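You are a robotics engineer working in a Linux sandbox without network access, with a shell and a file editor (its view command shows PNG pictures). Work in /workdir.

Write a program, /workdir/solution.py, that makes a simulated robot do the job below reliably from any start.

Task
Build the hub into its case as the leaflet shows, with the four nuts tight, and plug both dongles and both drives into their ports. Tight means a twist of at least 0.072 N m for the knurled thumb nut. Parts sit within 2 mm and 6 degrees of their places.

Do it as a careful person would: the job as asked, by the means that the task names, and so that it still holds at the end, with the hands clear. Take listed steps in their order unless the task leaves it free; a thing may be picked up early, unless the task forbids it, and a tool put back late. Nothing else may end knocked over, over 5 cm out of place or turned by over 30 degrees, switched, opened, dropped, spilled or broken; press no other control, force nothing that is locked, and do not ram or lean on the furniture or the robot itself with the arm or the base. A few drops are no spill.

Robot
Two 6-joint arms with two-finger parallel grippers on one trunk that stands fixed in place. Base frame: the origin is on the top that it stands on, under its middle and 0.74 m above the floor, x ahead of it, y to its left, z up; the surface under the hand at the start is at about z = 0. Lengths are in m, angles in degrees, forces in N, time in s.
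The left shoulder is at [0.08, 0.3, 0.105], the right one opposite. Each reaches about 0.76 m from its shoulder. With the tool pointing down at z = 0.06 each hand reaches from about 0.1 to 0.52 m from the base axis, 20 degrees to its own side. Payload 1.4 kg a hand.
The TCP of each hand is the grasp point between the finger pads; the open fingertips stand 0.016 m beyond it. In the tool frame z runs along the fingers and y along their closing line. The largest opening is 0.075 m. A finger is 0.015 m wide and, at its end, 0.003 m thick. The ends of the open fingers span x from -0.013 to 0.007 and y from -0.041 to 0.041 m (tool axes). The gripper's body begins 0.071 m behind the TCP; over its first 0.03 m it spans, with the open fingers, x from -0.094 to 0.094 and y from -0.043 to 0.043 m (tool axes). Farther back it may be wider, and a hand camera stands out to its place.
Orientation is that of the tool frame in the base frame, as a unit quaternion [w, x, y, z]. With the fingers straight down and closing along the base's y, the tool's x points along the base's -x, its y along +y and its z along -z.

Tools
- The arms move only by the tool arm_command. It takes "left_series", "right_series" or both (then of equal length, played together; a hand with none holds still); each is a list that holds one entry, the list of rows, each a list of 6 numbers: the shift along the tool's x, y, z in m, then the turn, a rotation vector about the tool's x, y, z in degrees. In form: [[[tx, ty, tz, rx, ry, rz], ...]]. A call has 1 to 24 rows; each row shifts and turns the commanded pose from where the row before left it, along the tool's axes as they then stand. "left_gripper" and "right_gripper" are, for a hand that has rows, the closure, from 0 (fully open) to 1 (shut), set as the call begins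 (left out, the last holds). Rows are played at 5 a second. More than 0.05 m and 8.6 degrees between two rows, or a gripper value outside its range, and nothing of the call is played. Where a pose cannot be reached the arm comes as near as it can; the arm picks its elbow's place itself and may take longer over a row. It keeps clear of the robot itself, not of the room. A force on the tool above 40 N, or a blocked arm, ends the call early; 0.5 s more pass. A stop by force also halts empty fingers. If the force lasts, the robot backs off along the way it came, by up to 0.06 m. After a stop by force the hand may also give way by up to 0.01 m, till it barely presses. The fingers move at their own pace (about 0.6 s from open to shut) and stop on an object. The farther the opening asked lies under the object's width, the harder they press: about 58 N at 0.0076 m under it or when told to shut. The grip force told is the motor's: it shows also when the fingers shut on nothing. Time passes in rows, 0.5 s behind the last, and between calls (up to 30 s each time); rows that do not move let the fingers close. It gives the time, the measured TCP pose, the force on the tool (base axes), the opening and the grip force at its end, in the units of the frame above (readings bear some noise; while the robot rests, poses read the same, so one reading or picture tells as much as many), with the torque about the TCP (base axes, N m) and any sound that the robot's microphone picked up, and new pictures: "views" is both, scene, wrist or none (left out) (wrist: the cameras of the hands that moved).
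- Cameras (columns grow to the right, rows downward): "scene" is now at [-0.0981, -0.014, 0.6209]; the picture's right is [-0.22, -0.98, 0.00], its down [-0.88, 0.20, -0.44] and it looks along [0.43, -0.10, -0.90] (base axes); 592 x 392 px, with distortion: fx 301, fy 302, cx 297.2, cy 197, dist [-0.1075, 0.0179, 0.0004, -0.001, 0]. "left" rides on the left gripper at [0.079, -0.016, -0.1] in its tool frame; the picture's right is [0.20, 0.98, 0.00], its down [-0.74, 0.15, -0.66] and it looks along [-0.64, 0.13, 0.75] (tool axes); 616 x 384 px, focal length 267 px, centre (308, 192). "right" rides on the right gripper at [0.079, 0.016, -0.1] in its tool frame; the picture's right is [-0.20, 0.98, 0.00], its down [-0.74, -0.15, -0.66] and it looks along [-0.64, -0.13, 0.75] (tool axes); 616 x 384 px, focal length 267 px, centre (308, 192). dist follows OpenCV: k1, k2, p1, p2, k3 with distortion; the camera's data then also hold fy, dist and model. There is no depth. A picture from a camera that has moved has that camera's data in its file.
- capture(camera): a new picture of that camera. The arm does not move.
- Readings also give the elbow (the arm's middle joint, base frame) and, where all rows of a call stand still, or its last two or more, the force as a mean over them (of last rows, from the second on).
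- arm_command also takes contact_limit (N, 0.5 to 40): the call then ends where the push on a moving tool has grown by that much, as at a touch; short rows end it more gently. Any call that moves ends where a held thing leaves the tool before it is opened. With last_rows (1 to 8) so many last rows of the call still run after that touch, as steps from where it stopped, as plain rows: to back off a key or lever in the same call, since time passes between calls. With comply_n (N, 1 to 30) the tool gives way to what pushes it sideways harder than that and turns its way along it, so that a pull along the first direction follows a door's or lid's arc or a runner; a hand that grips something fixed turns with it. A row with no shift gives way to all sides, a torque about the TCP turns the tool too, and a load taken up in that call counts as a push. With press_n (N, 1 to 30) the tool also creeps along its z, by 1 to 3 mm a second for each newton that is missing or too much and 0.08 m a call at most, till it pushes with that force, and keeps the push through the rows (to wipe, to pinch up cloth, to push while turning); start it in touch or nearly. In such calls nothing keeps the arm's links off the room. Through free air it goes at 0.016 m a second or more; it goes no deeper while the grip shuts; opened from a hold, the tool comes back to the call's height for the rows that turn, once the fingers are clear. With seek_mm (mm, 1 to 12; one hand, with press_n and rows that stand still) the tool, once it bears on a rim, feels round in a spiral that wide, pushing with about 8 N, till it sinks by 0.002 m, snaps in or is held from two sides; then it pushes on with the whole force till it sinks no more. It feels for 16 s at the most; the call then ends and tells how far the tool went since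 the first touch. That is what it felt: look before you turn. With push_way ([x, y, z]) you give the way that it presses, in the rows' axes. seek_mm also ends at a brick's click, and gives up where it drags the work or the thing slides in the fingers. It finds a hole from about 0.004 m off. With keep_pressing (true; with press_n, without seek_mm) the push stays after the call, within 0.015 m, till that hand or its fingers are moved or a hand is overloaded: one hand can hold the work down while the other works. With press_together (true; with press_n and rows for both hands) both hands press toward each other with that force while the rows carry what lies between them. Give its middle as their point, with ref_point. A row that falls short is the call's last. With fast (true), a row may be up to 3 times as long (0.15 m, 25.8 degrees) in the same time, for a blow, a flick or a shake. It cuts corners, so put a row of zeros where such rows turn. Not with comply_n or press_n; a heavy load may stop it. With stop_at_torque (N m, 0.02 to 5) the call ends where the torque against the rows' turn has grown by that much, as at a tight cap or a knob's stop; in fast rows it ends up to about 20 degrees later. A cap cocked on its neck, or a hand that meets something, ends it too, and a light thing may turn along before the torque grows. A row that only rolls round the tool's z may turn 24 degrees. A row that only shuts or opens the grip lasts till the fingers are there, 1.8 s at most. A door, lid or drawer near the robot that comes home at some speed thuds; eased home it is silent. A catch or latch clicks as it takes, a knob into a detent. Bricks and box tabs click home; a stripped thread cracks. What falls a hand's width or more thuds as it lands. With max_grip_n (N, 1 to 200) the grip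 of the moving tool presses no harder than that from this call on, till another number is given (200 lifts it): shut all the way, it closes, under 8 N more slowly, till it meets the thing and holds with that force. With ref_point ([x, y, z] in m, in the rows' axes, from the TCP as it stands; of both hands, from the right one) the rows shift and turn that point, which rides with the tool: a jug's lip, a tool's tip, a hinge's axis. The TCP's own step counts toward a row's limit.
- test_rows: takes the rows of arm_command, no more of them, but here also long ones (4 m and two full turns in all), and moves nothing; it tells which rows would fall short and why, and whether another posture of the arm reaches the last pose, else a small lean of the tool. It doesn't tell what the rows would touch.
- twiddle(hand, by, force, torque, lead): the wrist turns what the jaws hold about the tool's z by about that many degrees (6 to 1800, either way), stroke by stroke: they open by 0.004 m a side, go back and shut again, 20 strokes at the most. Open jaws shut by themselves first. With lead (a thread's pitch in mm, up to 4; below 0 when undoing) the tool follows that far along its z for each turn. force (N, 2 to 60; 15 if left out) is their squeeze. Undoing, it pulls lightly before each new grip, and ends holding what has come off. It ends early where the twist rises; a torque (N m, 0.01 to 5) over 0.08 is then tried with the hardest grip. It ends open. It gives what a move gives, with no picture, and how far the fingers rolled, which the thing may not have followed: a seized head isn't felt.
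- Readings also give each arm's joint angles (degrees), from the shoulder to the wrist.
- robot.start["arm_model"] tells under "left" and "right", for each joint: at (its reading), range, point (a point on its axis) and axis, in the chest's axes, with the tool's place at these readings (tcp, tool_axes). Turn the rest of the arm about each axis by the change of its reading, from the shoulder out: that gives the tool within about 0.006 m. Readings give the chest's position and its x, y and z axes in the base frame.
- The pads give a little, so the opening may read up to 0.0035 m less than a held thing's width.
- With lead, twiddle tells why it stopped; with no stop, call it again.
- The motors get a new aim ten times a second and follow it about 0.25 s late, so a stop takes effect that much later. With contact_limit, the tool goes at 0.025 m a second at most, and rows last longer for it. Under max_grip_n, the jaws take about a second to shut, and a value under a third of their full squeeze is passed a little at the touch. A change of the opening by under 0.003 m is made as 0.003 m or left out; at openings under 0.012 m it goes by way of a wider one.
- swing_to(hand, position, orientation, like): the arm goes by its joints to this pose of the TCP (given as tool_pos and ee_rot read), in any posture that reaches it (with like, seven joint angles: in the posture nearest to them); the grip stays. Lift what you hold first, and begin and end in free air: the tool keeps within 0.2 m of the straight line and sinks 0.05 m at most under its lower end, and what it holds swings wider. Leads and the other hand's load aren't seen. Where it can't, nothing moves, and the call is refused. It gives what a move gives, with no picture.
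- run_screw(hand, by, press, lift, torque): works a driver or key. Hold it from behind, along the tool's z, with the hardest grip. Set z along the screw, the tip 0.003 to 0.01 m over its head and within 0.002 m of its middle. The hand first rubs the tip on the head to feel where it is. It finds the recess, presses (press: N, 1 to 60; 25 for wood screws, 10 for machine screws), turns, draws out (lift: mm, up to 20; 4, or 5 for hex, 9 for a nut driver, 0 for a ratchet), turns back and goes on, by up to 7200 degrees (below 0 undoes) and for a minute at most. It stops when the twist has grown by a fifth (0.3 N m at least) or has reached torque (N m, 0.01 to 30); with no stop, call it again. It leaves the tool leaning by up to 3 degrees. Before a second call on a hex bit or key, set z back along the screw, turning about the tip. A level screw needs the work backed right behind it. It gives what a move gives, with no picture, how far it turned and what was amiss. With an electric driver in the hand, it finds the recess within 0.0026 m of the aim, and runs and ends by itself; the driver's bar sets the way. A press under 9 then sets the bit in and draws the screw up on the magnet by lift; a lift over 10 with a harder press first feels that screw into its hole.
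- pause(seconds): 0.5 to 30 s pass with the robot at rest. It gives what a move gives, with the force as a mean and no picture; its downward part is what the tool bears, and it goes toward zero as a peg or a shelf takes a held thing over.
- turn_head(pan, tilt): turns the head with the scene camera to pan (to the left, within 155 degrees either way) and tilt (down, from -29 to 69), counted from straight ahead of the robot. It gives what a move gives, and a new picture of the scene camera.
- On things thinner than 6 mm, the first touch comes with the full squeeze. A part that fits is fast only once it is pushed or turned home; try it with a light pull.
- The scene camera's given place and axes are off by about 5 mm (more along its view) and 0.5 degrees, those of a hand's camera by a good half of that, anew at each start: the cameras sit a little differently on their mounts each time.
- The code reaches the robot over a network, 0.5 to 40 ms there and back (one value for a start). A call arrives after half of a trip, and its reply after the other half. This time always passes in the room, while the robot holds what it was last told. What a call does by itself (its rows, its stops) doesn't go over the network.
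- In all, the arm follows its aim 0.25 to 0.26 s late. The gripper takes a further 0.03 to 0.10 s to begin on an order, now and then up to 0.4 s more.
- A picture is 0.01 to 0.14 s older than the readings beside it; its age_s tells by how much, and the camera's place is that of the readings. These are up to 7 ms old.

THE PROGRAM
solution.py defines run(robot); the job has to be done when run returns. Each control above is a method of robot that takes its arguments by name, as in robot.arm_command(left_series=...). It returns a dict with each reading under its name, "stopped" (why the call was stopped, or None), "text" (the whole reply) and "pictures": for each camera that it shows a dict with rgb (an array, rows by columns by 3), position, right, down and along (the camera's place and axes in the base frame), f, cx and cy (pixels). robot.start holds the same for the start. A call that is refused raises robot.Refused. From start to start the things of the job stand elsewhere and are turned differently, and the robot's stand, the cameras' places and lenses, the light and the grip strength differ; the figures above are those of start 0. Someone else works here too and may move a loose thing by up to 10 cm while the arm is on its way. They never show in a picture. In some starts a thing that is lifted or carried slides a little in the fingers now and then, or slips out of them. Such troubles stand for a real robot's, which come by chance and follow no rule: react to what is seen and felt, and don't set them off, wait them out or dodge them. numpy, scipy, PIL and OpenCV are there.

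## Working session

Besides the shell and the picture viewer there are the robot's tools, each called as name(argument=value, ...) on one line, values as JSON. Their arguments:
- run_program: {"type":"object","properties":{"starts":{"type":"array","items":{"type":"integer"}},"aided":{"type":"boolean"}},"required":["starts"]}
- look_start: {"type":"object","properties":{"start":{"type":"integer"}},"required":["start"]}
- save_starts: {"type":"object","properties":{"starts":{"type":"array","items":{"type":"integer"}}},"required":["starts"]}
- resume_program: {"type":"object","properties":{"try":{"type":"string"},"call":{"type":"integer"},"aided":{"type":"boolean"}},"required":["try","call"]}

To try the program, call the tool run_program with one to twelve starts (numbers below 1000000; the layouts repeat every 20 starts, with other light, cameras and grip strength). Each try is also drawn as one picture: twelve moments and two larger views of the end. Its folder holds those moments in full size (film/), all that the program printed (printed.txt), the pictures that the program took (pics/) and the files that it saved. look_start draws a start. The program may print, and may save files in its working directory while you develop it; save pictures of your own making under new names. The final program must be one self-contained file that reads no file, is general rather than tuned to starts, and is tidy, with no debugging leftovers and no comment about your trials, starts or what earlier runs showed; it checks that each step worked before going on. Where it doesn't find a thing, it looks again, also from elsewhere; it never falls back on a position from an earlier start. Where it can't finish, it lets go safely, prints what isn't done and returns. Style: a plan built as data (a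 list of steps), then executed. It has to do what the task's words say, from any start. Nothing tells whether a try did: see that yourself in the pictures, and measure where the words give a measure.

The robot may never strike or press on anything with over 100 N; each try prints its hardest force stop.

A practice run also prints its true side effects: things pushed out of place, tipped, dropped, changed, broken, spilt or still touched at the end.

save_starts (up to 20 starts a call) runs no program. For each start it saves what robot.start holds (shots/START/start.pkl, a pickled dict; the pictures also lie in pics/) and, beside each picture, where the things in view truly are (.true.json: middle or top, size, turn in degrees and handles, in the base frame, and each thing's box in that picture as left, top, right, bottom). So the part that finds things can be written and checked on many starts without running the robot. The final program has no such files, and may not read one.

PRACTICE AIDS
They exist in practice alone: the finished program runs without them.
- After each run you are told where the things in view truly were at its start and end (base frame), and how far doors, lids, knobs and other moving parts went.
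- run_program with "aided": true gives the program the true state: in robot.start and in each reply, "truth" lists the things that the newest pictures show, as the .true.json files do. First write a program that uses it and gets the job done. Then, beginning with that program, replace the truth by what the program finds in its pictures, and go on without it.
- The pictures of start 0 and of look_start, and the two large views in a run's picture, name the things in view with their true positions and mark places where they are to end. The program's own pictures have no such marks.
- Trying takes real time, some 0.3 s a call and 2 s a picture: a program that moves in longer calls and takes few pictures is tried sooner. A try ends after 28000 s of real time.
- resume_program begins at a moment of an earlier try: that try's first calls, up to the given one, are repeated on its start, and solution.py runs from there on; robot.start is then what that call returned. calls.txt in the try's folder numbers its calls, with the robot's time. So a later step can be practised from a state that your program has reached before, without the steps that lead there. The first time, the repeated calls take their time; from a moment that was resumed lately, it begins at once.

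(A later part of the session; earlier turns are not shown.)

```bash
cd /workdir; cat src/50_bench.py src/60_moves.py src/65_find.py
```

```text
# ---------------------------------------------------------------- the bench


class Terrain:
    """The height of what stands on the bench, on a 1 mm grid, with everything widened by a margin."""

    CORNER, SIZE = np.array([-450, -650]), np.array([800, 1300])

    def __init__(self, bodies, margin):
        self.heights = np.zeros(self.SIZE[::-1], np.float32)
        pieces = [apply(body.pose, solid.points) for body in bodies for solid in body.solids]
        for points in sorted(pieces, key=lambda points: points[:, 2].max()):
            outline = cv2.convexHull(np.round(8 * (points[:, :2] - self.CORNER)).astype(np.int32))
            cv2.fillConvexPoly(self.heights, outline, points[:, 2].max(), shift=3)
            cv2.polylines(self.heights, [outline], True, points[:, 2].max(), round(2 * margin), shift=3)
        leaflet = 1.37 * (np.arange(self.SIZE[0]) + self.CORNER[0] - BOARD[0] - 10 + margin)
        np.maximum(self.heights, leaflet.astype(np.float32), out=self.heights)

    def room(self, poses, points):
        """For each pose, how high the lowest of the points stays above what is under it."""
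        if len(poses) > 200:
            return np.concatenate([self.room(some, points) for some in np.array_split(poses, len(poses) // 100)])
        placed = apply(poses, points)
        cells = np.clip(placed[..., :2] - self.CORNER + 0.5, 0, self.SIZE - 1).astype(int)
        return (placed[..., 2] - self.heights[cells[..., 1], cells[..., 0]]).min(-1)


def ground_at(point):
    return np.where(np.all(np.abs(point[..., :2]) < BOARD, axis=-1), MAT, 0.0)


class Bench:
    """What is known of the board, the parts and the arms; it looks, and moves the arms through free air."""

    def __init__(self, robot):
        self.robot = robot
        self.table = Body([box((-2000, 2000), (-2000, 2000), (-9, 0), TABLE, sharp=False)])
        self.board, self.case = make_board(), make_case()
        self.loose = [Part(kind, pose) for kind, pose in STANDS]
        self.failed = []        # poses of the tool at which something went wrong
        base = self.find_base(robot.start['pictures']['scene'])
        self.arms = [Arm(robot, side, base) for side in ('left', 'right')]

    def find_base(self, picture):
        """Where the robot stands in the world frame, from the green mat in the scene camera's picture."""
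        view = View(picture)
        tones = tone(cv2.GaussianBlur(view.rgb, (0, 0), 1))
        count, labels, stats, _ = cv2.connectedComponentsWithStats(np.uint8((tones[..., 1] < -0.15) & (tones[..., 2] < -0.05)))
        if count < 2:
            raise Trouble('the board is not in view')
        pixels = np.argwhere(labels == 1 + stats[1:, cv2.CC_STAT_AREA].argmax())[:, ::-1]
        middle, sides, angle = cv2.minAreaRect(view.on_level(pixels, MAT)[:, :2].astype(np.float32))
        board = shift(*middle) @ spin(z=(angle + 45) % 90 - 45)
        view.pose = inv(board) @ view.given
        fit = Fit(view, [self.table, self.board, self.case], [self.board, self.case], {view: (5, 5, 8, 0.4, 0.4, 1)}, (6, 4, 3, 2), gap=1)
        if fit.share < 0.25:
            raise Trouble('the board is not in view')
        base = view.pose @ inv(view.given)
        level = spin(z=heading(base[:3, 0]))
        return frame(level[:3, :3], -apply(level, inv(base)[:3, 3]) * (1, 1, 0))

    def bodies(self, arm):
        return [self.table, self.board, self.case] + self.loose + fingers(arm.width) + [arm.load] * bool(arm.load)

    def terrain(self, margin, without=None):
        """The kit, the robot's mast, and room for whatever lies on the table further out."""
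        mast = Body([prism(ring(50, count=12), 0, 900, BLACK)], self.arms[0].base)
        aside = Body([box((-200, 300), (b * near, b * 700), (0, height), TABLE) for b in SIGNS for near, height in ((295, 65), (460, 145))])
        return Terrain([self.board, self.case, mast, aside] + [part for part in self.loose if part is not without], margin)

    def look(self, arm, strained=False):
        """Takes a picture with the hand's camera, and corrects by it where the case is and, unless it is strained, the arm."""
        view, bodies = arm.capture(), self.bodies(arm)
        marks = [self.board, self.case] + [part for part in self.loose if part.kind not in (NUT, LONG, HUB)]
        for slid in (1.5 * strained, 6, 25):
            before = arm.doubt.copy()
            arm.unsettle(slid, strained)
            spread = arm.camera_spread()[0]
            sharp = np.linalg.norm(spread.T * (1, 1, 1, 3, 3, 3)) < 2.5
            self.case.pose = CASE
            fit = Fit(view, bodies, marks, {view: spread, self.case: (0.4, 0.4, 0, 0, 0, 0.7)}, search=() if sharp else (4, 2, 1))
            view.placed = fit.share > 0.4
            if view.placed and not strained:
                arm.learn(fit)
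                break
            arm.doubt = before
            if view.placed:
                break
            fit.undo()
            if len(fit.good) < 250:
                break
        return view

    def travel(self, arm, goal, width=None):
        """Takes the hand up, over all that is in its way, and down to the goal. The other hand makes way."""
        for other in self.arms:
            if other is not arm and not other.parked:
                self.park(other)
        arm.parked = False
        self.fly(arm, goal, width)

    def park(self, arm):
        outward = 20 * np.sign(arm.foot[1] - arm.base[1, 3])
        self.fly(arm, frame(pos=arm.foot * (1, 1, 0)) @ spin(z=outward) @ shift(250, 0, 190) @ attitude(0, 25))
        arm.parked = True

    def fly(self, arm, goal, width=None):
        points = hand_points(max(arm.width, width or 0))
        if arm.load:
            points = np.vstack([points, apply(arm.load.pose, arm.load.kind.points)])
        terrain = self.terrain(8)
        distance = max(np.linalg.norm(arm.miss(goal)) / 20, np.abs(arm.joints_for(goal) - arm.joints).max() / 6)
        poses = arm.between(goal, np.linspace(0, 1, int(distance) + 2))
        for _ in range(2):
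            heights = apply(poses, TIP)[:, 2]
            wanted = heights + np.maximum(0, 8 - terrain.room(poses, points))
            wanted = np.max([wanted, np.r_[wanted[1:], 0], np.r_[0, wanted[:-1]]], 0)
            wanted = np.minimum(np.maximum.accumulate(wanted), np.maximum.accumulate(wanted[::-1])[::-1])
            if wanted.max() > 250:
                raise Trouble('there is no way for the hand')
            poses = arm.eased(shift(z=wanted - heights) @ poses)
        if not arm.follow([poses[0], *poses, poses[-1], goal], width=width):
            raise Trouble(f'the {arm.side} arm did not get through')
        off = twist_of(inv(arm.read) @ arm.command)
        if np.linalg.norm(off[:3]) > 5 or np.linalg.norm(off[3:]) > 1.2:
            arm.restart()

    def viewpoints(self, arm, spots, lowest=75):
        """Poses high over the bench that the arm can take, and how well each shows each of the spots."""
        x, y, z, yaw, tilt, roll = np.random.default_rng(1).uniform((-230, -300, lowest, -180, -40, -20), (170, 300, 135, 180, 20, 20), (4000, 6)).T
        poses = shift(x, y, z) @ attitude(yaw, tilt) @ spin(x=roll) @ frame(pos=-TIP)
        poses = poses[arm.leeway(poses).min(1) > 6]
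        poses = poses[self.terrain(25).room(poses, hand_points(0)[::5]) > 25]
        cameras = poses @ arm.mount
        seen = apply(inv(cameras), spots)
        across, down = np.moveaxis(seen[..., :2] / np.maximum(seen[..., 2:], 1), -1, 0)
        free = (np.abs(across) < 1.05) & (np.abs(down) < 0.65) & (np.abs(across) > 0.8 * down + 0.25)
        distance = np.linalg.norm(seen, axis=-1)
        return poses, free * np.clip((cameras[:, None, 2, 3] / distance - 0.45) / 0.3, 0, 1) * np.clip((380 - distance) / 140, 0, 1)

    def get_bearings(self, arm):
        """Learns the arm's errors from the board's middle, seen from several sides."""
        arm.find_mount()
        poses, worth = self.viewpoints(arm, triple(*grid(np.linspace(-60, 60, 4), np.linspace(-140, 140, 7), 20)), lowest=105)
        worth, joints, placed = worth.mean(1), arm.joints_for(poses), 0
        for _ in range(7):
            best = worth.argmax()
            self.travel(arm, poses[best], width=0)
            placed += self.look(arm).placed
            if placed == 4:
                return
            worth *= np.clip(np.linalg.norm((joints - joints[best]) / (40, 60, 60, 40, 40, 120), axis=1), 0, 1)
        raise Trouble(f'the {arm.side} hand does not find the board')


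# ---------------------------------------------------------------- choosing grasps

TILTS = np.array([-38, -30, -20, -10, -5, 0, 2.5, 5, 10, 15, 20, 25, 30, 34, 38])
YAWS = np.arange(0, 360, 15)
OFFSETS = (0, -2.5, 2.5)    # of the fingers along a part, for one that lies close to something else
GAP = 4.0                   # between an open finger and the part
STEADY = 22                 # a round part rights itself from this many degrees


def is_upright(part):
    return lean_of(part.pose) < 20


def lowest(poses, points):
    return apply(poses, points)[..., 2].min(-1)


def rested(kind, poses):
    """The poses into which parts of this kind would settle from these, and by how many degrees they turn for that."""
    axes = poses[:, :3, 2] * np.where(kind.flips & (poses[:, 2:3, 2] < 0), -1, 1)
    leans = np.degrees(np.arccos(np.clip(axes[:, 2], -1, 1)))
    nearest = np.abs(leans[:, None] - kind.rests).argmin(1)
    yaws = heading(axes) + 90 if kind.is_round else heading(poses[:, :3, 0])
    places = shift(*poses[:, :2, 3].T, ground_at(poses[:, :3, 3]) + kind.heights[nearest])
    return places @ spin(z=yaws) @ spin(x=kind.rests[nearest]), np.abs(leans - kind.rests[nearest])


def at_rest(kind, pose):
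    return Part(kind, rested(kind, pose[None])[0][0])


def tumbles(poses):
    """How often a resting part has to be tipped over till it stands upright."""
    return np.ceil((lean_of(poses) - 20) / 90)


def pinches(part):
    """For each width that level jaws can close on, the yaws of the tool at which they do."""
    if part.kind.is_round and abs(part.pose[2, 2]) > 0.9:
        return [(part.kind.widths[0], YAWS)]
    return [(width, heading(part.pose[:3, axis]) + np.array([-90, 90]))
            for axis, width in part.kind.widths.items() if abs(part.pose[2, axis]) < 0.2]


def grasps(part, yaws, tilts, offsets):
    """The tool's poses for pinching the part."""
    middle, (sine, cosine) = part.pose[:3, 3], (np.sin(np.radians(tilts)), np.cos(np.radians(tilts)))
    depth = min(part.kind.depth if is_upright(part) else 4.5, middle[2] - ground_at(middle) - 0.9)
    return (frame(pos=middle) @ spin(z=yaws) @ shift(x=offsets) @ attitude(0, tilts)
            @ shift(-3 * sine, 0, (depth - 2.5 * np.abs(sine)) / cosine - TIP[2]))


def tilt_of(tools):
    return np.degrees(np.arctan2(-tools[..., 2, 0], -tools[..., 2, 2]))


class Move:
    """One way of taking a part: the arm, the tool's pose on the part, the part's width there, and where the part goes."""

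    def __init__(self, arm, part, grasp, width, goal, merit):
        self.arm, self.part, self.grasp, self.width, self.goal, self.merit = arm, part, grasp, width, goal, merit


def best_of(moves):
    return max((move for move in moves if move and np.isfinite(move.merit)), key=lambda move: move.merit, default=None)


class Planner:
    """Rates the ways in which the arms can move one part, or could if it lay elsewhere."""

    def __init__(self, bench, part):
        self.arms, self.failed = bench.arms, bench.failed
        self.terrains = [bench.terrain(margin, without=part) for margin in (0.5, 2, 5)]

    def rate(self, arm, tools, width, back=6 * UP, care=1.0):
        """How good the tool's poses are for the joints and the fingers; minus infinity where they won't do.

        An arm is the stiffer and the more exact the less it reaches out; `care` tells how much that counts.
        """
        leeway = np.minimum(arm.leeway(tools), arm.leeway(frame(pos=back) @ tools)).min(1)
        reach = np.linalg.norm(tools[:, :2, 3] - arm.foot[:2], axis=1)
        merits = np.where(leeway > LEEWAY, 0.1 * np.minimum(leeway, 12) - care * (reach / 300) ** 2, -np.inf)
        merits -= 0.002 * np.abs(arm.joints_for(tools)[:, 5])
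        for failed in self.failed:
            merits -= 5 * np.exp(-np.linalg.norm((tools - failed)[:, :3] / (0.7, 0.7, 0.7, 40), axis=(1, 2)) ** 2)
        points, fits = np.vstack([hand_points(width + 2 * GAP), hand_points(width + 1)[:2 * len(FINGER_POINTS)]]), np.isfinite(merits)
        for terrain, loss in zip(self.terrains, (np.inf, 4, 1.5)):
            fits[fits] = terrain.room(tools[fits], points) > 0.3
            merits[~fits] -= loss
        return merits

    def picks(self, part):
        """For each arm and width, the grasps that it can take the part with, and their merits."""
        for arm, (width, yaws) in itertools.product(self.arms, pinches(part)):
            yaws, tilts, offsets = grid(yaws, TILTS, OFFSETS)
            tools = grasps(part, yaws, tilts, offsets)
            merits = self.rate(arm, tools, width) - 0.8 * np.abs(offsets)
            sight = np.linspace(TIP, arm.mount[:3, 3], 30)[2:]
            merits -= 3 * (self.terrains[0].room(tools, sight) < 0)
            keep = np.isfinite(merits)
            if keep.any():
                yield arm, width, inv(part.pose) @ tools[keep], merits[keep]

    def to_seat(self, part, seat, back, liking):
        """The best move straight to the seat, which the part enters from `back`. `liking` rates the tool's poses there."""
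        moves, seats = [], seat @ spin(z=YAWS if part.kind.is_round else [0])
        for arm, width, holds, merits in self.picks(part) if is_upright(part) else []:
            pick, way = grid(range(len(holds)), range(len(seats)))
            tools = seats[way] @ holds[pick]
            merits = merits[pick] + liking(arm, tools)
            # Of the grasps that put the tool in the same pose at the seat, only the best one is worth rating.
            order = np.argsort(-merits)
            some = order[np.unique(np.round(tools[order].reshape(-1, 16), 2) + 0.0, axis=0, return_index=True)[1]]
            merits = merits[some] + self.rate(arm, shift(z=1.2) @ tools[some], width, back, care=2.5)
            k = some[merits.argmax()]
            moves.append(Move(arm, part, holds[pick[k]], width, seats[way[k]], merits.max()))
        return best_of(moves)

    def to_ground(self, part, spot):
        """For each arm and each way its hand may face, the move to the spot that leaves the part most nearly upright."""
        moves, kind = [], part.kind
        for arm, width, holds, merits in self.picks(part):
            turned = attitude(0, TILTS)[:, None] @ inv(holds)
            settled, turns = rested(kind, turned.reshape(-1, 4, 4))
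            losses = 20 * tumbles(settled) + np.where(turns > (STEADY if kind.is_round else 1), np.inf, 0.15 * turns)
            merits = merits - losses.reshape(len(TILTS), -1) - 0.02 * np.abs(TILTS[:, None] - 10)
            holds, turned, merits = holds[merits.argmax(1)], turned[np.arange(len(TILTS)), merits.argmax(1)], merits.max(1)
            turned[:, :3, 3] = 0
            under = np.minimum(lowest(turned, kind.points), lowest(turned @ holds, FINGER_POINTS) - 0.5)
            for yaw in YAWS[::2]:
                goals = frame(pos=spot) @ spin(z=yaw) @ shift(z=-under) @ turned
                rated = merits + self.rate(arm, goals @ holds, width)
                moves.append(Move(arm, part, holds[rated.argmax()], width, goals[rated.argmax()], rated.max()))
        return sorted((move for move in moves if np.isfinite(move.merit)), key=lambda move: -move.merit)

    def stopover(self, part, spots, *seating):
        """A move to one of the spots, from which the part can go on to its seat or be tipped nearer to upright."""
        for spot in spots:
            moves = self.to_ground(part, spot)[:12 if part.kind.is_round else None]
            for move in moves:
                laid = at_rest(part.kind, move.goal)
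                if is_upright(laid):
                    further = self.to_seat(laid, *seating)
                else:
                    further = best_of(other for other in self.to_ground(laid, spot)
                                      if tumbles(at_rest(part.kind, other.goal).pose) < tumbles(laid.pose))
                move.merit += further.merit if further else -np.inf
                if further and part.kind.is_round and is_upright(laid):
                    return move
            if best_of(moves):
                return best_of(moves)
        return None


# ---------------------------------------------------------------- finding parts


def along_axes(pose, spread):
    """Deviations along and about the axes in which the pose is given, for a Fit of the thing that has this pose."""
    spread = spread if np.ndim(spread) == 2 else np.diag(spread)
    return np.kron(np.eye(2), pose[:3, :3].T) @ spread[:, spread.any(0)]


class Finder(Bench):
    def locate(self, arm, view, part, spread=(3, 3, 0)):
        """Corrects where a part lies; tells whether it is there."""
        turning = 0 if part.kind.is_round and is_upright(part) else 3 * spread[0]
        bodies = self.bodies(arm) + [part] * (part not in self.loose)
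        fit = Fit(view, bodies, [part], {part: along_axes(part.pose, (*spread, 0, 0, turning))}, search=(2, 1), spacing=1.5)
        if fit.share < 0.4:
            fit.undo()
        return fit.share >= 0.4 or len(fit.good) < 10
```

```bash
cd /workdir; cat src/70_skills.py src/90_run.py; for f in dev/build.sh dev/resume.sh dev/harness.py dev/x_truthfind.py dev/x_push.py; do echo "#### $f"; cat $f; done
```

```text
# ---------------------------------------------------------------- handling parts

# How far beside the aim each further peck goes: across the jaws' closing line, and along it.
PECKS = np.array([(0, 0), (0, 0), (0, 0), (0.9, 0), (-0.9, 0), (0, 0.8), (0, -0.8), (1.7, 0), (-1.7, 0), (0, 0)])
STROKE = -7.5 * np.arange(29)   # the turns that a nut goes through in one grip
CONE = 1.8                      # how far a nut sinks on a post's tip before it is turned
TWIST = 0.13                    # N m; a nut is turned till it takes that much more than when it runs free
SOCKET = 12                     # how far a plug goes in


def outward(tools):
    """Merit of tool poses whose camera looks away from the case's middle, and so sees the held part against the mat."""
    return 3 * np.minimum((unit(tools[:, :2, 3] - CASE[:2, 3]) * -tools[:, :2, 0]).sum(1), 0.5)


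class Worker(Finder):
    """Takes parts and puts them in their places."""

    def check_load(self, arm, view, touching=None):
        """Corrects how the part sits in the jaws. Along `touching` (world axes) its place is known from a touch."""
        part, spreads = arm.load, [np.diag([0.4, 0.15, 0.4, 0, 1, 0]), np.diag([2, 0.2, 2, 0, 6, 0])]
        if touching is not None:
            way = touching @ arm.pose[:3, :3]
            for spread in spreads:
                spread[:3, 0], spread[:3, 2] = 3 * spread[0, 0] * unit(np.cross((0, 1, 0), way)), 0.2 * way
        fits = []
        for spread in spreads:
            fits.append(Fit(view, self.bodies(arm), [part], {part: along_axes(part.pose, spread)}, search=(1.5, 1), spacing=1.5))
            fits[-1].undo()
        fit = fits[int(fits[1].share > fits[0].share + 0.15)]
        fit.put(fit.values)
        return fit

    def pick(self, move):
        arm, part = move.arm, move.part
        rise = apply(part.pose, part.kind.points)[:, 2].max() - lowest(part.pose @ move.grasp, FINGER_POINTS) + 3
        self.attempted = part.pose @ move.grasp
        self.travel(arm, arm.eased(shift(z=[rise + 5]) @ part.pose @ move.grasp)[0], width=move.width + 2 * GAP)
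        if not self.locate(arm, self.look(arm), part):
            part.sure = False
            raise Trouble(f'the {part.kind.name} is not where it was')
        goal = part.pose @ move.grasp
        arm.settle(arm.eased(shift(z=[rise]) @ goal)[0], within=1.5)
        arm.settle(goal, within=1.0)
        arm.grip(move.width - part.kind.squeeze)
        if not move.width - min(part.kind.squeeze - 0.7, 4) < arm.width < move.width + 1:
            part.sure = False
            raise Trouble(f'the jaws did not close on the {part.kind.name}')
        self.loose.remove(part)
        part.set_pose(inv(move.grasp), held=True)
        arm.load = part
        # Pressed on its support, the part is at a known height, and so one picture tells how it sits in the jaws.
        arm.follow([shift(z=-3) @ goal] * 2, pace=2)
        view = self.look(arm, strained=True)
        part.pose = twist(twist_of(arm.mount @ inv(view.pose) @ goal) * (1, 0, 1, 0, 1, 0)) @ part.pose
        self.check_load(arm, view, touching=UP)
        arm.follow(arm.eased(shift(z=[6, 16]) @ goal), pace=4)

    def let_go(self, arm, width):
        """Opens the jaws; gives the part's pose."""
        part, arm.load = arm.load, None
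        pose = arm.pose @ part.pose
        arm.grip(width + 2 * GAP - 1)
        return pose

    def put_down(self, move):
        arm, kind = move.arm, move.part.kind
        self.attempted = goal = move.goal @ move.grasp
        self.travel(arm, arm.eased(shift(z=[10]) @ goal)[0])
        self.check_load(arm, self.look(arm))
        under = min(lowest(goal @ arm.load.pose, kind.points), lowest(goal, FINGER_POINTS))
        arm.settle(shift(z=MAT + 4 - under) @ goal, within=2)
        arm.follow([shift(z=MAT - 1.5 - under) @ goal] * 2, pace=2)
        self.loose.append(at_rest(kind, self.let_go(arm, move.width)))
        arm.follow(arm.eased(shift(z=[6, 18]) @ arm.pose), pace=6)

    def free_spots(self, part):
        """Places on the mat with room for the part and the fingers; first those that both arms reach well."""
        reach = np.linalg.norm(part.kind.points, axis=1).max() + 15
        spots = triple(*grid(np.arange(-130, 131, 20), np.arange(-200, 201, 20), MAT))
        spots = spots[np.all(np.abs(spots[:, :2]) < BOARD + 10 - reach, axis=1)]
        spots = spots[self.terrain(reach, without=part).room(frame(pos=spots), np.zeros((1, 3))) > -1]
        return spots[np.argsort(np.max([np.linalg.norm(spots - arm.foot, axis=1) for arm in self.arms], 0))][:36:3]

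    def fetch(self, kind, seat, way, back, liking):
        """Takes a part of this kind in a grasp that suits its seat, by way of the mat if there is none as it lies."""
        seating = CASE @ seat, back * way, liking
        for _ in range(6):
            parts = self.find(kind)
            move = best_of(Planner(self, part).to_seat(part, *seating) for part in parts)
            if move:
                self.pick(move)
                move.way = way
                return move
            moves = (Planner(self, part).stopover(part, self.free_spots(part), *seating) for part in parts)
            move = next(filter(None, moves), None)
            if not move:
                raise Trouble(f'no hand can take the {kind.name}')
            self.pick(move)
            self.put_down(move)
        raise Trouble(f'the {kind.name} does not come to lie so that it can be taken')

    def seat_of(self, move, back=0.0):
        return self.case.pose @ inv(CASE) @ frame(pos=np.multiply.outer(back, move.way)) @ move.goal

    def aim(self, move, back):
        """The tool's pose that holds the part that far back from its seat."""
        return self.seat_of(move, back) @ inv(move.part.pose)

    def slip_on(self, move, mouth, depth, lead=0.0):
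        """Pecks with the part where it begins to enter, `mouth` back from its seat, till it goes in.

        A part with a `lead` goes in only that far, and the picture has to tell that it did.
        """
        arm, part, way = move.arm, move.part, move.way
        self.attempted = self.aim(move, 0)
        self.travel(arm, arm.eased(self.aim(move, [mouth + 9]))[0])
        for across, along in PECKS:
            arm.follow([self.aim(move, mouth + 5)], pace=3)
            self.check_load(arm, self.look(arm))
            jaws = arm.pose[:3, 1]
            aside = frame(pos=along * jaws + across * np.cross(way, jaws))
            arm.approach(aside @ self.aim(move, mouth + 3), 5 * way)
            arm.follow([aside @ self.aim(move, mouth - depth)] * 2, pace=1.5)
            miss = arm.miss(self.aim(move, mouth))
            say('   peck', across, along, miss, arm.force)
            if not lead and miss @ way > min(5.5, mouth - 2) and np.linalg.norm(np.cross(miss, way)) < 2.5:
                return
            if miss @ way < 5 and part.kind not in (HUB, COVER):
                view = self.look(arm, strained=True)
                self.check_load(arm, view)
                tool = view.pose @ inv(arm.mount)
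                placed = tool @ part.pose
                off = (self.seat_of(move, mouth - lead) - placed)[:3, 3]
                say('   blocked', off, np.cross(unit((placed - view.pose)[:3, 3]), off))
                if lead and np.linalg.norm(np.cross(unit((placed - view.pose)[:3, 3]), off)) < 0.55:
                    part.pose = inv(tool) @ frame(pos=off) @ placed
                    return
                part.pose = inv(tool) @ frame(pos=(off @ way + lead - 0.3) * way) @ placed
                self.check_load(arm, view, touching=way)
        raise Trouble(f'the {part.kind.name} does not go in')

    def confirm(self, arm, kind, seat, within=1.5):
        """Makes sure by a picture that a part has come to its seat, and from then on counts it to the case."""
        view, part = self.look(arm), Part(kind, self.case.pose @ seat)
        say('confirm', self.locate(arm, view, part, (0.3, 0.3, 3)), twist_of(inv(self.case.pose @ seat) @ part.pose))
        self.case.solids = self.case.solids + [solid.moved(seat) for solid in kind.solids]

    def stack(self, kind, seat):
        """Slips a spacer or a plate over the posts and down to its seat."""
        mouth = POST_TIP - seat[2, 3] + kind.heights[0]
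        move = self.fetch(kind, seat, UP, mouth + 4, lambda arm, tools: kind.is_round * outward(tools) - 0.08 * np.abs(tilt_of(tools) - 12))
        arm = move.arm
        self.slip_on(move, mouth, min(9, mouth + 2))
        arm.follow([self.aim(move, -0.5)] * 2, pace=3)
        say('down', arm.miss(self.aim(move, 0)), arm.force)
        self.let_go(arm, move.width)
        arm.follow(arm.eased(shift(z=[mouth, mouth + 8]) @ arm.pose), pace=6)
        self.confirm(arm, kind, seat)

    def screw(self, kind, seat):
        """Sets a nut on its post and turns it down, stroke by stroke, till the twist has risen enough."""
        def liking(arm, tools):
            roll = arm.joints_for(tools)[:, 5]
            return np.where((np.abs(tilt_of(tools)) < 6) & (roll > 60), -np.abs(tilt_of(tools)) - 0.05 * np.abs(roll - 100), -np.inf)

        mouth = POST_TIP - seat[2, 3] + kind.heights[0]
        move = self.fetch(kind, seat, UP, mouth + 2, liking)
        arm = move.arm
        self.slip_on(move, mouth, 6, lead=CONE)
        hold, height, twists, arm.load = inv(move.part.pose), mouth - CONE - 2, [], None
        upright = attitude(heading(-hold[:3, 0]), 0) @ shift(z=kind.depth - TIP[2])
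        for stroke in range(14):
            poses = self.seat_of(move, height) @ spin(z=STROKE) @ hold
            turns = STROKE[np.minimum.accumulate(arm.leeway(poses).min(1)) > 0]
            for last in range(4, len(turns), 4):
                arm.follow(poses[last - 3:last + 1])
                twists.append(arm.torque[2])
                tight = len(twists) > 20 and twists[-1] > np.median(twists) + TWIST
                if tight:
                    arm.follow(poses[last:last + 1] @ inv(hold) @ spin(z=-7) @ hold)
                    say('tight', arm.torque[2], np.median(twists), np.array(twists[-12:]), len(twists))
                    break
            arm.grip(move.width + 2 * GAP)
            if tight:
                break
            hold, height = upright, max(mouth - CONE - len(twists) / 24, 0.3)
            arm.follow(self.seat_of(move, height + 1) @ spin(z=turns[last::-1]) @ hold)
            self.look(arm)
            arm.settle(self.seat_of(move, height) @ hold, within=1.2)
            arm.grip(move.width - 9)
        arm.follow(arm.eased(shift(z=[6, 16]) @ arm.pose), pace=6)
        self.confirm(arm, kind, seat)

    def plug_in(self, kind, seat):
        """Pushes a plug into its port."""
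        move = self.fetch(kind, seat, -seat[:3, 0], SOCKET + 9, lambda arm, tools: -0.03 * np.abs(tilt_of(tools) - 25))
        arm = move.arm
        self.slip_on(move, SOCKET, 6, lead=1.0)


# ---------------------------------------------------------------- the job


def port(kind, side, end):
    """The seat of a plug in the port on the left (1) or right (-1) side, at the far (1) or near (-1) end."""
    return shift(11.85 * end, (27 + kind.front) * side, 12.45) @ spin(z=-90 * side)


# Each step: the skill, the part, and its seat in the frame of the case bottom's top face.
PLAN = ([('stack', SHORT, shift(x, y, 4)) for x, y in POSTS]
        + [('stack', HUB, shift(z=8.8))]
        + [('stack', LONG, shift(x, y, 15.6)) for x, y in POSTS]
        + [('stack', COVER, shift(z=23.1))]
        + [('screw', NUT, shift(x, y, 29.1)) for x, y in POSTS]
        + [('plug_in', kind, port(kind, side, end))
           for kind, side, end in ((DONGLE, 1, -1), (DONGLE, -1, 1), (RED_DRIVE, 1, 1), (BLUE_DRIVE, -1, -1))])


def run(robot):
    worker = Worker(robot)
    for arm in worker.arms:
        worker.get_bearings(arm)
    for skill, kind, seat in PLAN:
        getattr(worker, skill)(kind, seat)
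#### dev/build.sh
#!/bin/bash
# dev/build.sh [final | extra dev files ...]
cd /workdir
if [ "$1" = final ]; then cat src/*.py > solution.py; else cat src/*.py dev/harness.py "$@" > solution.py; fi
python -m py_compile solution.py && wc -l solution.py
#### dev/resume.sh
#!/bin/bash
# resume.sh run start step [stop] [extra files]: builds a program that goes on from that checkpoint, prints the call
cd /workdir; f=$(ls runs/$(printf %03d $1)_start$2/state_$3_*.bin | head -1); call=$(basename $f .bin | cut -d_ -f3)
echo "RESUME = ($3, $call, '$(base64 -w0 $f)'); STOP = ${4:-None}" > /tmp/resume.py
dev/build.sh "${@:5}" /tmp/resume.py; echo "try $(basename $(dirname $f)) call $call"
#### dev/harness.py


# ================================================================ development harness
import pickle as _pk, io as _io, base64 as _b64, zlib as _zl, time as _time, traceback as _tb
np.set_printoptions(precision=2, suppress=True, linewidth=200)
_G = globals()
_NAMES = ['Solid', 'Body', 'Part', 'Kind', 'Arm', 'Chain', 'Bench', 'Worker', 'View', 'Move', 'SHORT', 'LONG', 'NUT', 'HUB', 'COVER', 'DONGLE', 'RED_DRIVE', 'BLUE_DRIVE']
def _table():
    t = {n: _G[n] for n in _NAMES}
    for n in _NAMES[10:]: t[n + '.s'] = _G[n].solids
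    for s in SIGNS: t['F%d' % s] = FINGERS[s]
    return t
def dumps(obj):
    ids = {id(v): k for k, v in _table().items()}
    class P(_pk.Pickler):
        def persistent_id(s, o):
            if type(o).__name__ in ('Rec', 'Fake'): return 'robot'
            return ids.get(id(o))
    f = _io.BytesIO(); P(f).dump(obj); return _zl.compress(f.getvalue())
def loads(data, robot=None):
    t = dict(_table(), robot=robot)
    class U(_pk.Unpickler):
        def persistent_load(s, k): return t[k]
    w = U(_io.BytesIO(_zl.decompress(data))).load(); [a.__dict__.setdefault('push', np.zeros(3)) for a in w.arms]; return w
class Rec:
    def __init__(s, robot):
        s._r = robot; s.start = robot.start; s.Refused = robot.Refused
        s.log = [('start', {}, s._slim(robot.start))]; s.notes = []; s.lines = []; s.base = 0
    def _slim(s, r):
        d = dict(r); d['pictures'] = {k: {a: b for a, b in p.items() if a != 'rgb'} for k, p in r.get('pictures', {}).items()}
        return d
    def __getattr__(s, name):
        f = getattr(s._r, name)
        def g(**k):
            r = f(**k); s.log.append((name, k, s._slim(r)))
            odd = [f'{key}: {r[key]}' for key in r if not key.startswith(('left_', 'right_', 'chest', 'head', 'left joints', 'right joints')) and key not in ('text', 'pictures', 'truth', 'clock', 'stopped', 'taken')]
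            if odd or r.get('stopped'): say('   !', name, r.get('stopped'), odd)
            return r
        return g
    def save(s):
        _pk.dump((s.log, s.notes), open('rec.pkl', 'wb')); open('log.txt', 'w').write('\n'.join(s.lines) + '\n')
REC = None
def say(*a):
    if REC is not None: REC.lines.append(f'[{REC.base + len(REC.log) - 1}] ' + ' '.join(str(round(float(x), 2)) if isinstance(x, (float, np.floating)) else str(x) for x in a))
def wrap(cls, name, before=None, after=None):
    if not hasattr(cls, name): return
    f = getattr(cls, name)
    def g(self, *a, **k):
        if REC is None: return f(self, *a, **k)
        if before: before(self, *a, **k)
        try: r = f(self, *a, **k)
        except Trouble as e:
            if not getattr(e, 'told', 0): say('  TROUBLE in', name, ':', e); e.told = 1
            raise
        if after: after(self, r, *a, **k)
        return r
    setattr(cls, name, g)
LAST = {}
def _fit_done(self, r, view, bodies, wanted, free, *a, **k):
    LAST['fit'] = self
wrap(Fit, '__init__', after=_fit_done)
def _moved(fit):
    return ' '.join(str(twist_of(inv(p) @ t.pose)) for t, p in fit.poses.items())
def snap(self, arm, view, tag):
    last = max(i for i, e in enumerate(REC.log) if arm.side in e[2]['pictures'])
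    REC.notes.append(dict(tag=tag, call=last, side=arm.side, pose=view.pose, mount=view.mount, state=dumps(self)))
def _looked(self, view, arm, *a, **k):
    f = LAST['fit']; say('    look', arm.side, 'note', len(REC.notes), 'placed' if view.placed else 'NOT PLACED', 'share', f.share, 'n', len(f.good), _moved(f)); snap(self, arm, view, 'look')
wrap(Bench, 'look', after=_looked)
def _located(self, r, arm, view, part, *a, **k):
    f = LAST['fit']; say('    locate', part.kind.name, 'note', len(REC.notes), r, 'share', f.share, 'n', len(f.good), part.pose[:3, 3], _moved(f)); snap(self, arm, view, 'locate')
wrap(Worker, 'locate', after=_located)
def _loaded(self, r, arm, view, *a, **k):
    f = r; say('    load', 'note', len(REC.notes), 'share', f.share, 'n', len(f.good), arm.load and arm.load.pose[:3, 3], _moved(f)); snap(self, arm, view, 'load')
wrap(Worker, 'check_load', after=_loaded)
def _yt(T): return np.array([heading(-T[:3, 0]), np.degrees(np.arctan2(-T[2, 0], -T[2, 2]))])
wrap(Worker, 'pick', before=lambda s, m: say('  pick', m.part.kind.name, m.arm.side, m.part.pose[:3, 3], 'lean', lean_of(m.part.pose), 'yaw,tilt', _yt(m.part.pose @ m.grasp), '->', m.goal[:3, 3], _yt(m.goal @ m.grasp), 'merit', m.merit))
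wrap(Arm, 'approach', after=lambda s, r, goal, *a, **k: say('    approached', s.miss(goal), 'trim', s.trim))
wrap(Arm, 'grip', after=lambda s, r, w, *a, **k: say('    grip', w, s.width, REC.log[-1][2][s.side + '_finger_force']))
wrap(Arm, 'find_mount', after=lambda s, r: say('  mount', s.side, s.mount[:3, 3], LAST['fit'].share))
wrap(Bench, 'get_bearings', after=lambda s, r, arm: say('  errors', arm.errors[:24]))
for _n in ('fly', 'put_down', 'stack', 'screw', 'plug_in', 'fetch', 'stopover', 'find'): wrap(Worker, _n)
RESUME = None
def checkpoint(worker, index):
    say('CHECKPOINT', index); open(f'state_{index}_{REC.base + len(REC.log) - 1}.bin', 'wb').write(dumps(worker))
def dev_run(robot):
    if RESUME:
        first, REC.base, data = RESUME; worker = loads(_b64.b64decode(data), robot); worker.__dict__.setdefault('failed', []); first = FIRST or first; [a.__dict__.setdefault('push', np.zeros(3)) for a in worker.arms]
    else:
        first = 0; worker = Worker(robot)
        for arm in worker.arms: worker.get_bearings(arm)
    for index, (skill, kind, seat) in list(enumerate(PLAN))[first:STOP]:
        checkpoint(worker, index); say('STEP', index, skill, kind.name, seat[:3, 3])
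        getattr(worker, skill)(kind, seat)
    checkpoint(worker, index + 1)
STOP = FIRST = None
def run(robot):
    global REC
    REC = Rec(robot); t = _time.process_time()
    try: dev_run(REC)
    except Trouble as e: say('ENDED', e)
    except Exception: say(_tb.format_exc()[-900:])
    say('cpu', _time.process_time() - t); REC.save(); print('\n'.join(REC.lines[-2:])[-500:])
#### dev/x_truthfind.py
def _find(self, kind):
    if not any(p.kind is kind for p in self.loose):
        for arm in self.arms:
            s = 1 if arm.side == 'left' else -1
            spots = triple(*grid(np.arange(-220, 160, 20), s * np.arange(-20, 290, 20), 10)); poses, worth = self.viewpoints(arm, spots); unseen = np.ones(len(spots))
            for _ in range(5):
                b = (worth @ unseen).argmax(); unseen *= 1 - 0.95 * worth[b]; self.travel(arm, poses[b], width=0); self.look(arm)
        seen = {}; B = None
        for e in REC.log[::-1]:
            for t in e[2].get('truth') or []:
                if 'board' in t['name']: B = 1000 * np.array(t['centre']) * (1, 1, 0)
        for e in REC.log[-60:]:
            for t in e[2].get('truth') or []:
                k = {'knurled thumb nut': NUT, 'long spacer': LONG}.get(t['name'])
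                if k: seen[tuple(np.round(1000 * np.array(t['centre'][:2]) / 4))] = (k, t)
        for k, t in seen.values():
            c = 1000 * np.array(t['centre']) - B
            if any(np.linalg.norm(p.pose[:3, 3] - c) < 5 for p in self.loose): continue
            say('truth', t, c)
            p = Part(k, frame(pos=c) @ spin(z=t['yaw']) @ spin(x=t['tilt'])); p = at_rest(k, p.pose); self.loose.append(p)
    return sorted([p for p in self.loose if p.kind is kind], key=lambda p: not is_upright(p))
Worker.find = _find
#### dev/x_push.py
FIRST = 14
def _truth(names):
    T = REC.log[-1][2].get('truth') or []
    return [(t['name'][:12], t['centre'], t['yaw'], t['tilt']) for t in T if any(n in t['name'] for n in names) and t['centre'][2] > 0.03 or 'board' in t['name']]
def _plug(self, kind, seat):
    move = self.fetch(kind, seat, -seat[:3, 0], SOCKET + 9, lambda arm, tools: -0.03 * np.abs(tilt_of(tools) - 25))
    arm, way = move.arm, move.way; part = move.part
    def err(tool): return twist_of(inv(self.seat_of(move, SOCKET)) @ tool @ part.pose)
    self.travel(arm, self.aim(move, SOCKET + 9))
    for dz, dx in ((-0.4, 0), (0, 0), (-0.8, 0), (-1.3, 0), (-0.4, 0.6), (-0.4, -0.6), (0.5, 0), (-0.4, 0), (-0.4, 0), (-0.4, 0)):
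        arm.push = np.zeros(3)
        arm.follow([self.aim(move, SOCKET + 5)], pace=3)
        self.look(arm); aside = shift(dx, 0, dz)
        arm.approach(aside @ self.aim(move, SOCKET + 2), 5 * way, across=0.3, tries=5)
        e0 = err(arm.pose)
        arm.follow([aside @ self.aim(move, SOCKET - 3)] * 2, pace=1.5); e1 = err(arm.pose)
        arm.push = -4 * way
        arm.follow([aside @ self.aim(move, SOCKET - 3)] * 2, pace=2)
        v = self.look(arm, True)
        say('peck', dz, dx, e0[:3], e1[:3], err(arm.pose), 'seen', err(v.pose @ inv(arm.mount))[:3], arm.force)
        if err(arm.pose)[0] > 2.5: break
    force = 4
    for _ in range(14):
        depth = err(arm.pose)[0]; arm.push = -force * way
        ok = arm.follow([aside @ self.aim(move, SOCKET - depth - 3)] * 2, pace=2.5)
        e = err(arm.pose); v = self.look(arm, True)
        say('push', force, e, 'seen', err(v.pose @ inv(arm.mount))[:3], arm.force, _truth(['dongle', 'drive', 'bottom']))
        if e[0] < depth + 1: force += 2.5
        if not ok or force > 20: break
    depth = err(arm.pose)[0]; arm.push = np.zeros(3); arm.follow([aside @ self.aim(move, SOCKET - depth)] * 2, pace=4)
    self.let_go(arm, move.width); arm.follow([shift(z=20) @ arm.pose], pace=5); self.look(arm); say('     ', _truth(['dongle', 'drive', 'bottom']))
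Worker.plug_in = _plug
```

```bash
cd /workdir; for f in dev/x_survey.py dev/crops.py dev/lib.py dev/fake.py dev/v.py /tmp/pl.py; do echo "#### $f"; cat $f; done; ls runs/015_start1 runs/015_start1/pics | head -40
```

```text
#### dev/x_survey.py
def dev_run(robot):
    self = Worker(robot)
    for arm in self.arms: self.get_bearings(arm)
    for arm in self.arms[::-1]:
        s = 1 if arm.side == 'left' else -1
        spots = triple(*grid(np.arange(-220, 170, 20), s * np.arange(-20, 290, 20), 10)); poses, worth = self.viewpoints(arm, spots); unseen = np.ones(len(spots))
        for _ in range(7):
            b = (worth @ unseen).argmax(); unseen *= 1 - 0.8 * worth[b]; self.travel(arm, poses[b], width=0); self.look(arm)
        say('unseen', (unseen > 0.5).mean())
    seen = {}
    B = [1000*np.array(t['centre'])*(1,1,0) for t in robot.start['truth'] if 'board' in t['name']][0]
    for e in REC.log:
        for t in e[2].get('truth') or []:
            if t['name'] in ('knurled thumb nut', 'long spacer'): seen[tuple(np.round(1000 * np.array(t['centre'][:2]) / 6))] = t
    for t in seen.values():
        c = 1000 * np.array(t['centre']) - B
        yaws, tilts = grid(np.arange(0, 360, 30), [0, 10, 20])
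        poses = shift(*(c + (0, 0, 24))) @ attitude(yaws, tilts) @ frame(pos=-TIP)
        arm = min(self.arms, key=lambda a: np.linalg.norm(a.foot - c))
        ok = np.minimum(arm.leeway(poses).min(1), 10) + 20 * np.minimum(self.terrain(8).room(poses, hand_points(20)) - 6, 0) - 0.01 * np.abs(arm.joints_for(poses)[:, 5]) - 0.05 * np.abs(tilts - 10)
        if ok.max() > 0 and (t['tilt'] > 10 or c[2] < 9):
            self.travel(arm, poses[ok.argmax()], width=20); self.look(arm)
    say('things', len(seen))
#### dev/crops.py
"""crops.py name cols run:start ... closest view of each odd-lying thing"""
exec(open('/workdir/dev/v.py').read().split("if __name__")[0])
def things(log):
    B=[1000*np.array(t['centre'])*(1,1,0) for t in log[0][2]['truth'] if 'board' in t['name']][0]; seen={}
    for e in log:
        for t in e[2].get('truth') or []:
            if t['name'] in ('knurled thumb nut','long spacer'):
                c=1000*np.array(t['centre'])-B
                if not any(np.linalg.norm(c-o['c'])<4 for o in seen.values()): seen[len(seen)]=dict(t,c=c)
    return list(seen.values())
if __name__=='__main__':
    ims=[];labels=[]
    for a in sys.argv[3:]:
        log,notes=load(*map(int,a.split(':')))
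        for t in things(log):
            if sys.argv[1] not in t['name'] or (t['tilt']<10 and t['c'][2]>9): continue
            d=[(np.linalg.norm(n['pose'][:3,3]-t['c']),k) for k,n in enumerate(notes) for p in [apply(inv(n['pose']),t['c'])] if abs(p[0]/p[2])<1.05 and abs(p[1]/p[2])<0.6 and p[2]>0]
            for dist,k in sorted(d)[:2]:
                w,arm,v=note_view(log,notes[k]); h=int(3000/dist); ims.append(zoom(v,t['c'],h,75/h)); labels.append(f"{a} {t['tilt']} {t['c'][:2].astype(int)}")
    sheet(ims,int(sys.argv[2]),'/tmp/s.png',labels=labels)
#### dev/lib.py
import glob, pickle, sys, json, time
sys.path.insert(0,'/workdir/dev')
for _f in sorted(glob.glob('/workdir/src/*.py')): exec(compile(open(_f).read(), _f, 'exec'))
from sheet import sheet
np.set_printoptions(precision=2, suppress=True, linewidth=200)
def overlay(view,bodies,wanted=None,scale=3,crop=None,gap=0.4):
    im=cv2.resize(np.clip(view.rgb,0,255).astype(np.uint8),None,fx=scale,fy=scale,interpolation=cv2.INTER_CUBIC)
    if bodies:
        line=view.outline(bodies,bodies if wanted is None else wanted,spacing=2.0,gap=gap)
        sp,n,_=view.place(bodies,line)
        for p in sp:
            x,y=np.round((p+0.5)*scale-0.5).astype(int); im[y:y+1+(scale>2),x:x+1+(scale>2)]=(255,0,255)
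    if crop is not None: im=im[max(0,int(crop[1]*scale)):max(1,int(crop[3]*scale)),max(0,int(crop[0]*scale)):max(1,int(crop[2]*scale))]
    return im if im.size else np.zeros((4,4,3),np.uint8)
def zoom(view,point,half,scale,bodies=None,**k):
    c=np.round(view.pixels(apply(inv(view.pose),point))).astype(int)
    hx,hy=(half,half) if np.isscalar(half) else half
    return overlay(view,bodies,scale=scale,crop=(c[0]-hx,c[1]-hy,c[0]+hx,c[1]+hy),**k)
def rundir(run,start=None):
    if isinstance(run,str): return run if run.startswith('/') else '/workdir/runs/'+run
    return sorted(glob.glob(f'/workdir/runs/{run:03d}_start{"*" if start is None else start}'))[0]
def load(run,start=None):
    d=rundir(run,start)
    log,notes=pickle.load(open(d+'/rec.pkl','rb'))
    files={c:sorted(glob.glob(f'{d}/pics/*_{c}.png'),key=lambda f:int(f.split('/')[-1].split('_')[0])) for c in ('left','right','scene')}
    for c in files:
        have=[e[2]['pictures'][c] for e in log if c in e[2]['pictures']]
        for p,f in zip(have[::-1],files[c][::-1]): p['file']=f
    return log,notes
def pic(p): return dict(p,rgb=cv2.imread(p['file'])[:,:,::-1].copy())
#### dev/fake.py
exec(open('/workdir/dev/lib.py').read()); exec(open('/workdir/dev/harness.py').read())
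class Fake: pass
def bench(s):
    r=Fake(); r.start=pickle.load(open(f'/workdir/shots/{s}/start.pkl','rb')); return Worker(r)
#### dev/v.py
"""v.py run start half scale cols note[:n|p] ...   zoomed overlays round the fingertips (n: no overlay)"""
exec(open('/workdir/dev/fake.py').read())
def note_view(log,n):
    w=loads(n['state']); arm=[a for a in w.arms if a.side==n['side']][0]
    v=View(pic(log[n['call']][2]['pictures'][n['side']]),n['pose'],n['mount']); return w,arm,v
if __name__=='__main__':
    log,notes=load(int(sys.argv[1]),int(sys.argv[2])); half,scale,cols=int(sys.argv[3]),float(sys.argv[4]),int(sys.argv[5]); ims=[]
    for a in sys.argv[6:]:
        n=notes[int(a.rstrip('n'))]; w,arm,v=note_view(log,n); B=None if a.endswith('n') else w.bodies(arm)
        ims.append(zoom(v,apply(v.pose@inv(v.mount),TIP+(0,0,6)),half,scale,B) if half else overlay(v,B,scale=scale))
    sheet(ims,cols,'/tmp/s.png',labels=sys.argv[6:])
#### /tmp/pl.py
exec(open('/workdir/dev/fake.py').read())
def show(m): return f'{m.arm.side[0]} {m.part.pose[:2,3].round()} {_yt(m.part.pose@m.grasp).round()} -> {m.goal[:2,3].round()} {_yt(m.goal@m.grasp).round()} off {m.grasp[0,3]:.1f} merit {m.merit:.1f}' if m else None
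for s in (0,1,2,3,4,7,8,11,12,13):
    w=bench(s); t=time.time()
    for skill,kind,seat in PLAN:
        if skill=='plug_in':
            seating=CASE@seat,-21*seat[:3,0],lambda arm,tools:-0.03*np.abs(tilt_of(tools)-25)
            parts=[p for p in w.loose if p.kind is kind]
            m=best_of(Planner(w,p).to_seat(p,*seating) for p in parts)
            if m: print(s,kind.name,show(m))
            else: m=Planner(w,parts[0]).stopover(parts[0],w.free_spots(parts[0]),*seating); print(s,kind.name,'VIA',show(m))
        w.case.solids=w.case.solids+[x.moved(seat) for x in kind.solids]
        w.loose.remove(m.part) if skill=='plug_in' and m else [w.loose.remove(p) for p in [p for p in w.loose if p.kind is kind][:1]]
    print('   t',time.time()-t)
runs/015_start1:
calls.txt
film
film.png
log.txt
pics
printed.txt
rec.pkl
solution.py

runs/015_start1/pics:
000_left.json
000_left.png
000_right.json
000_right.png
000_scene.json
000_scene.png
002_left.json
002_left.png
004_left.json
004_left.png
006_left.json
006_left.png
010_left.json
010_left.png
014_left.json
014_left.png
020_left.json
020_left.png
024_left.json
024_left.png
027_right.json
027_right.png
029_right.json
029_right.png
031_right.json
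031_right.png
038_right.json
038_right.png
042_right.json
```

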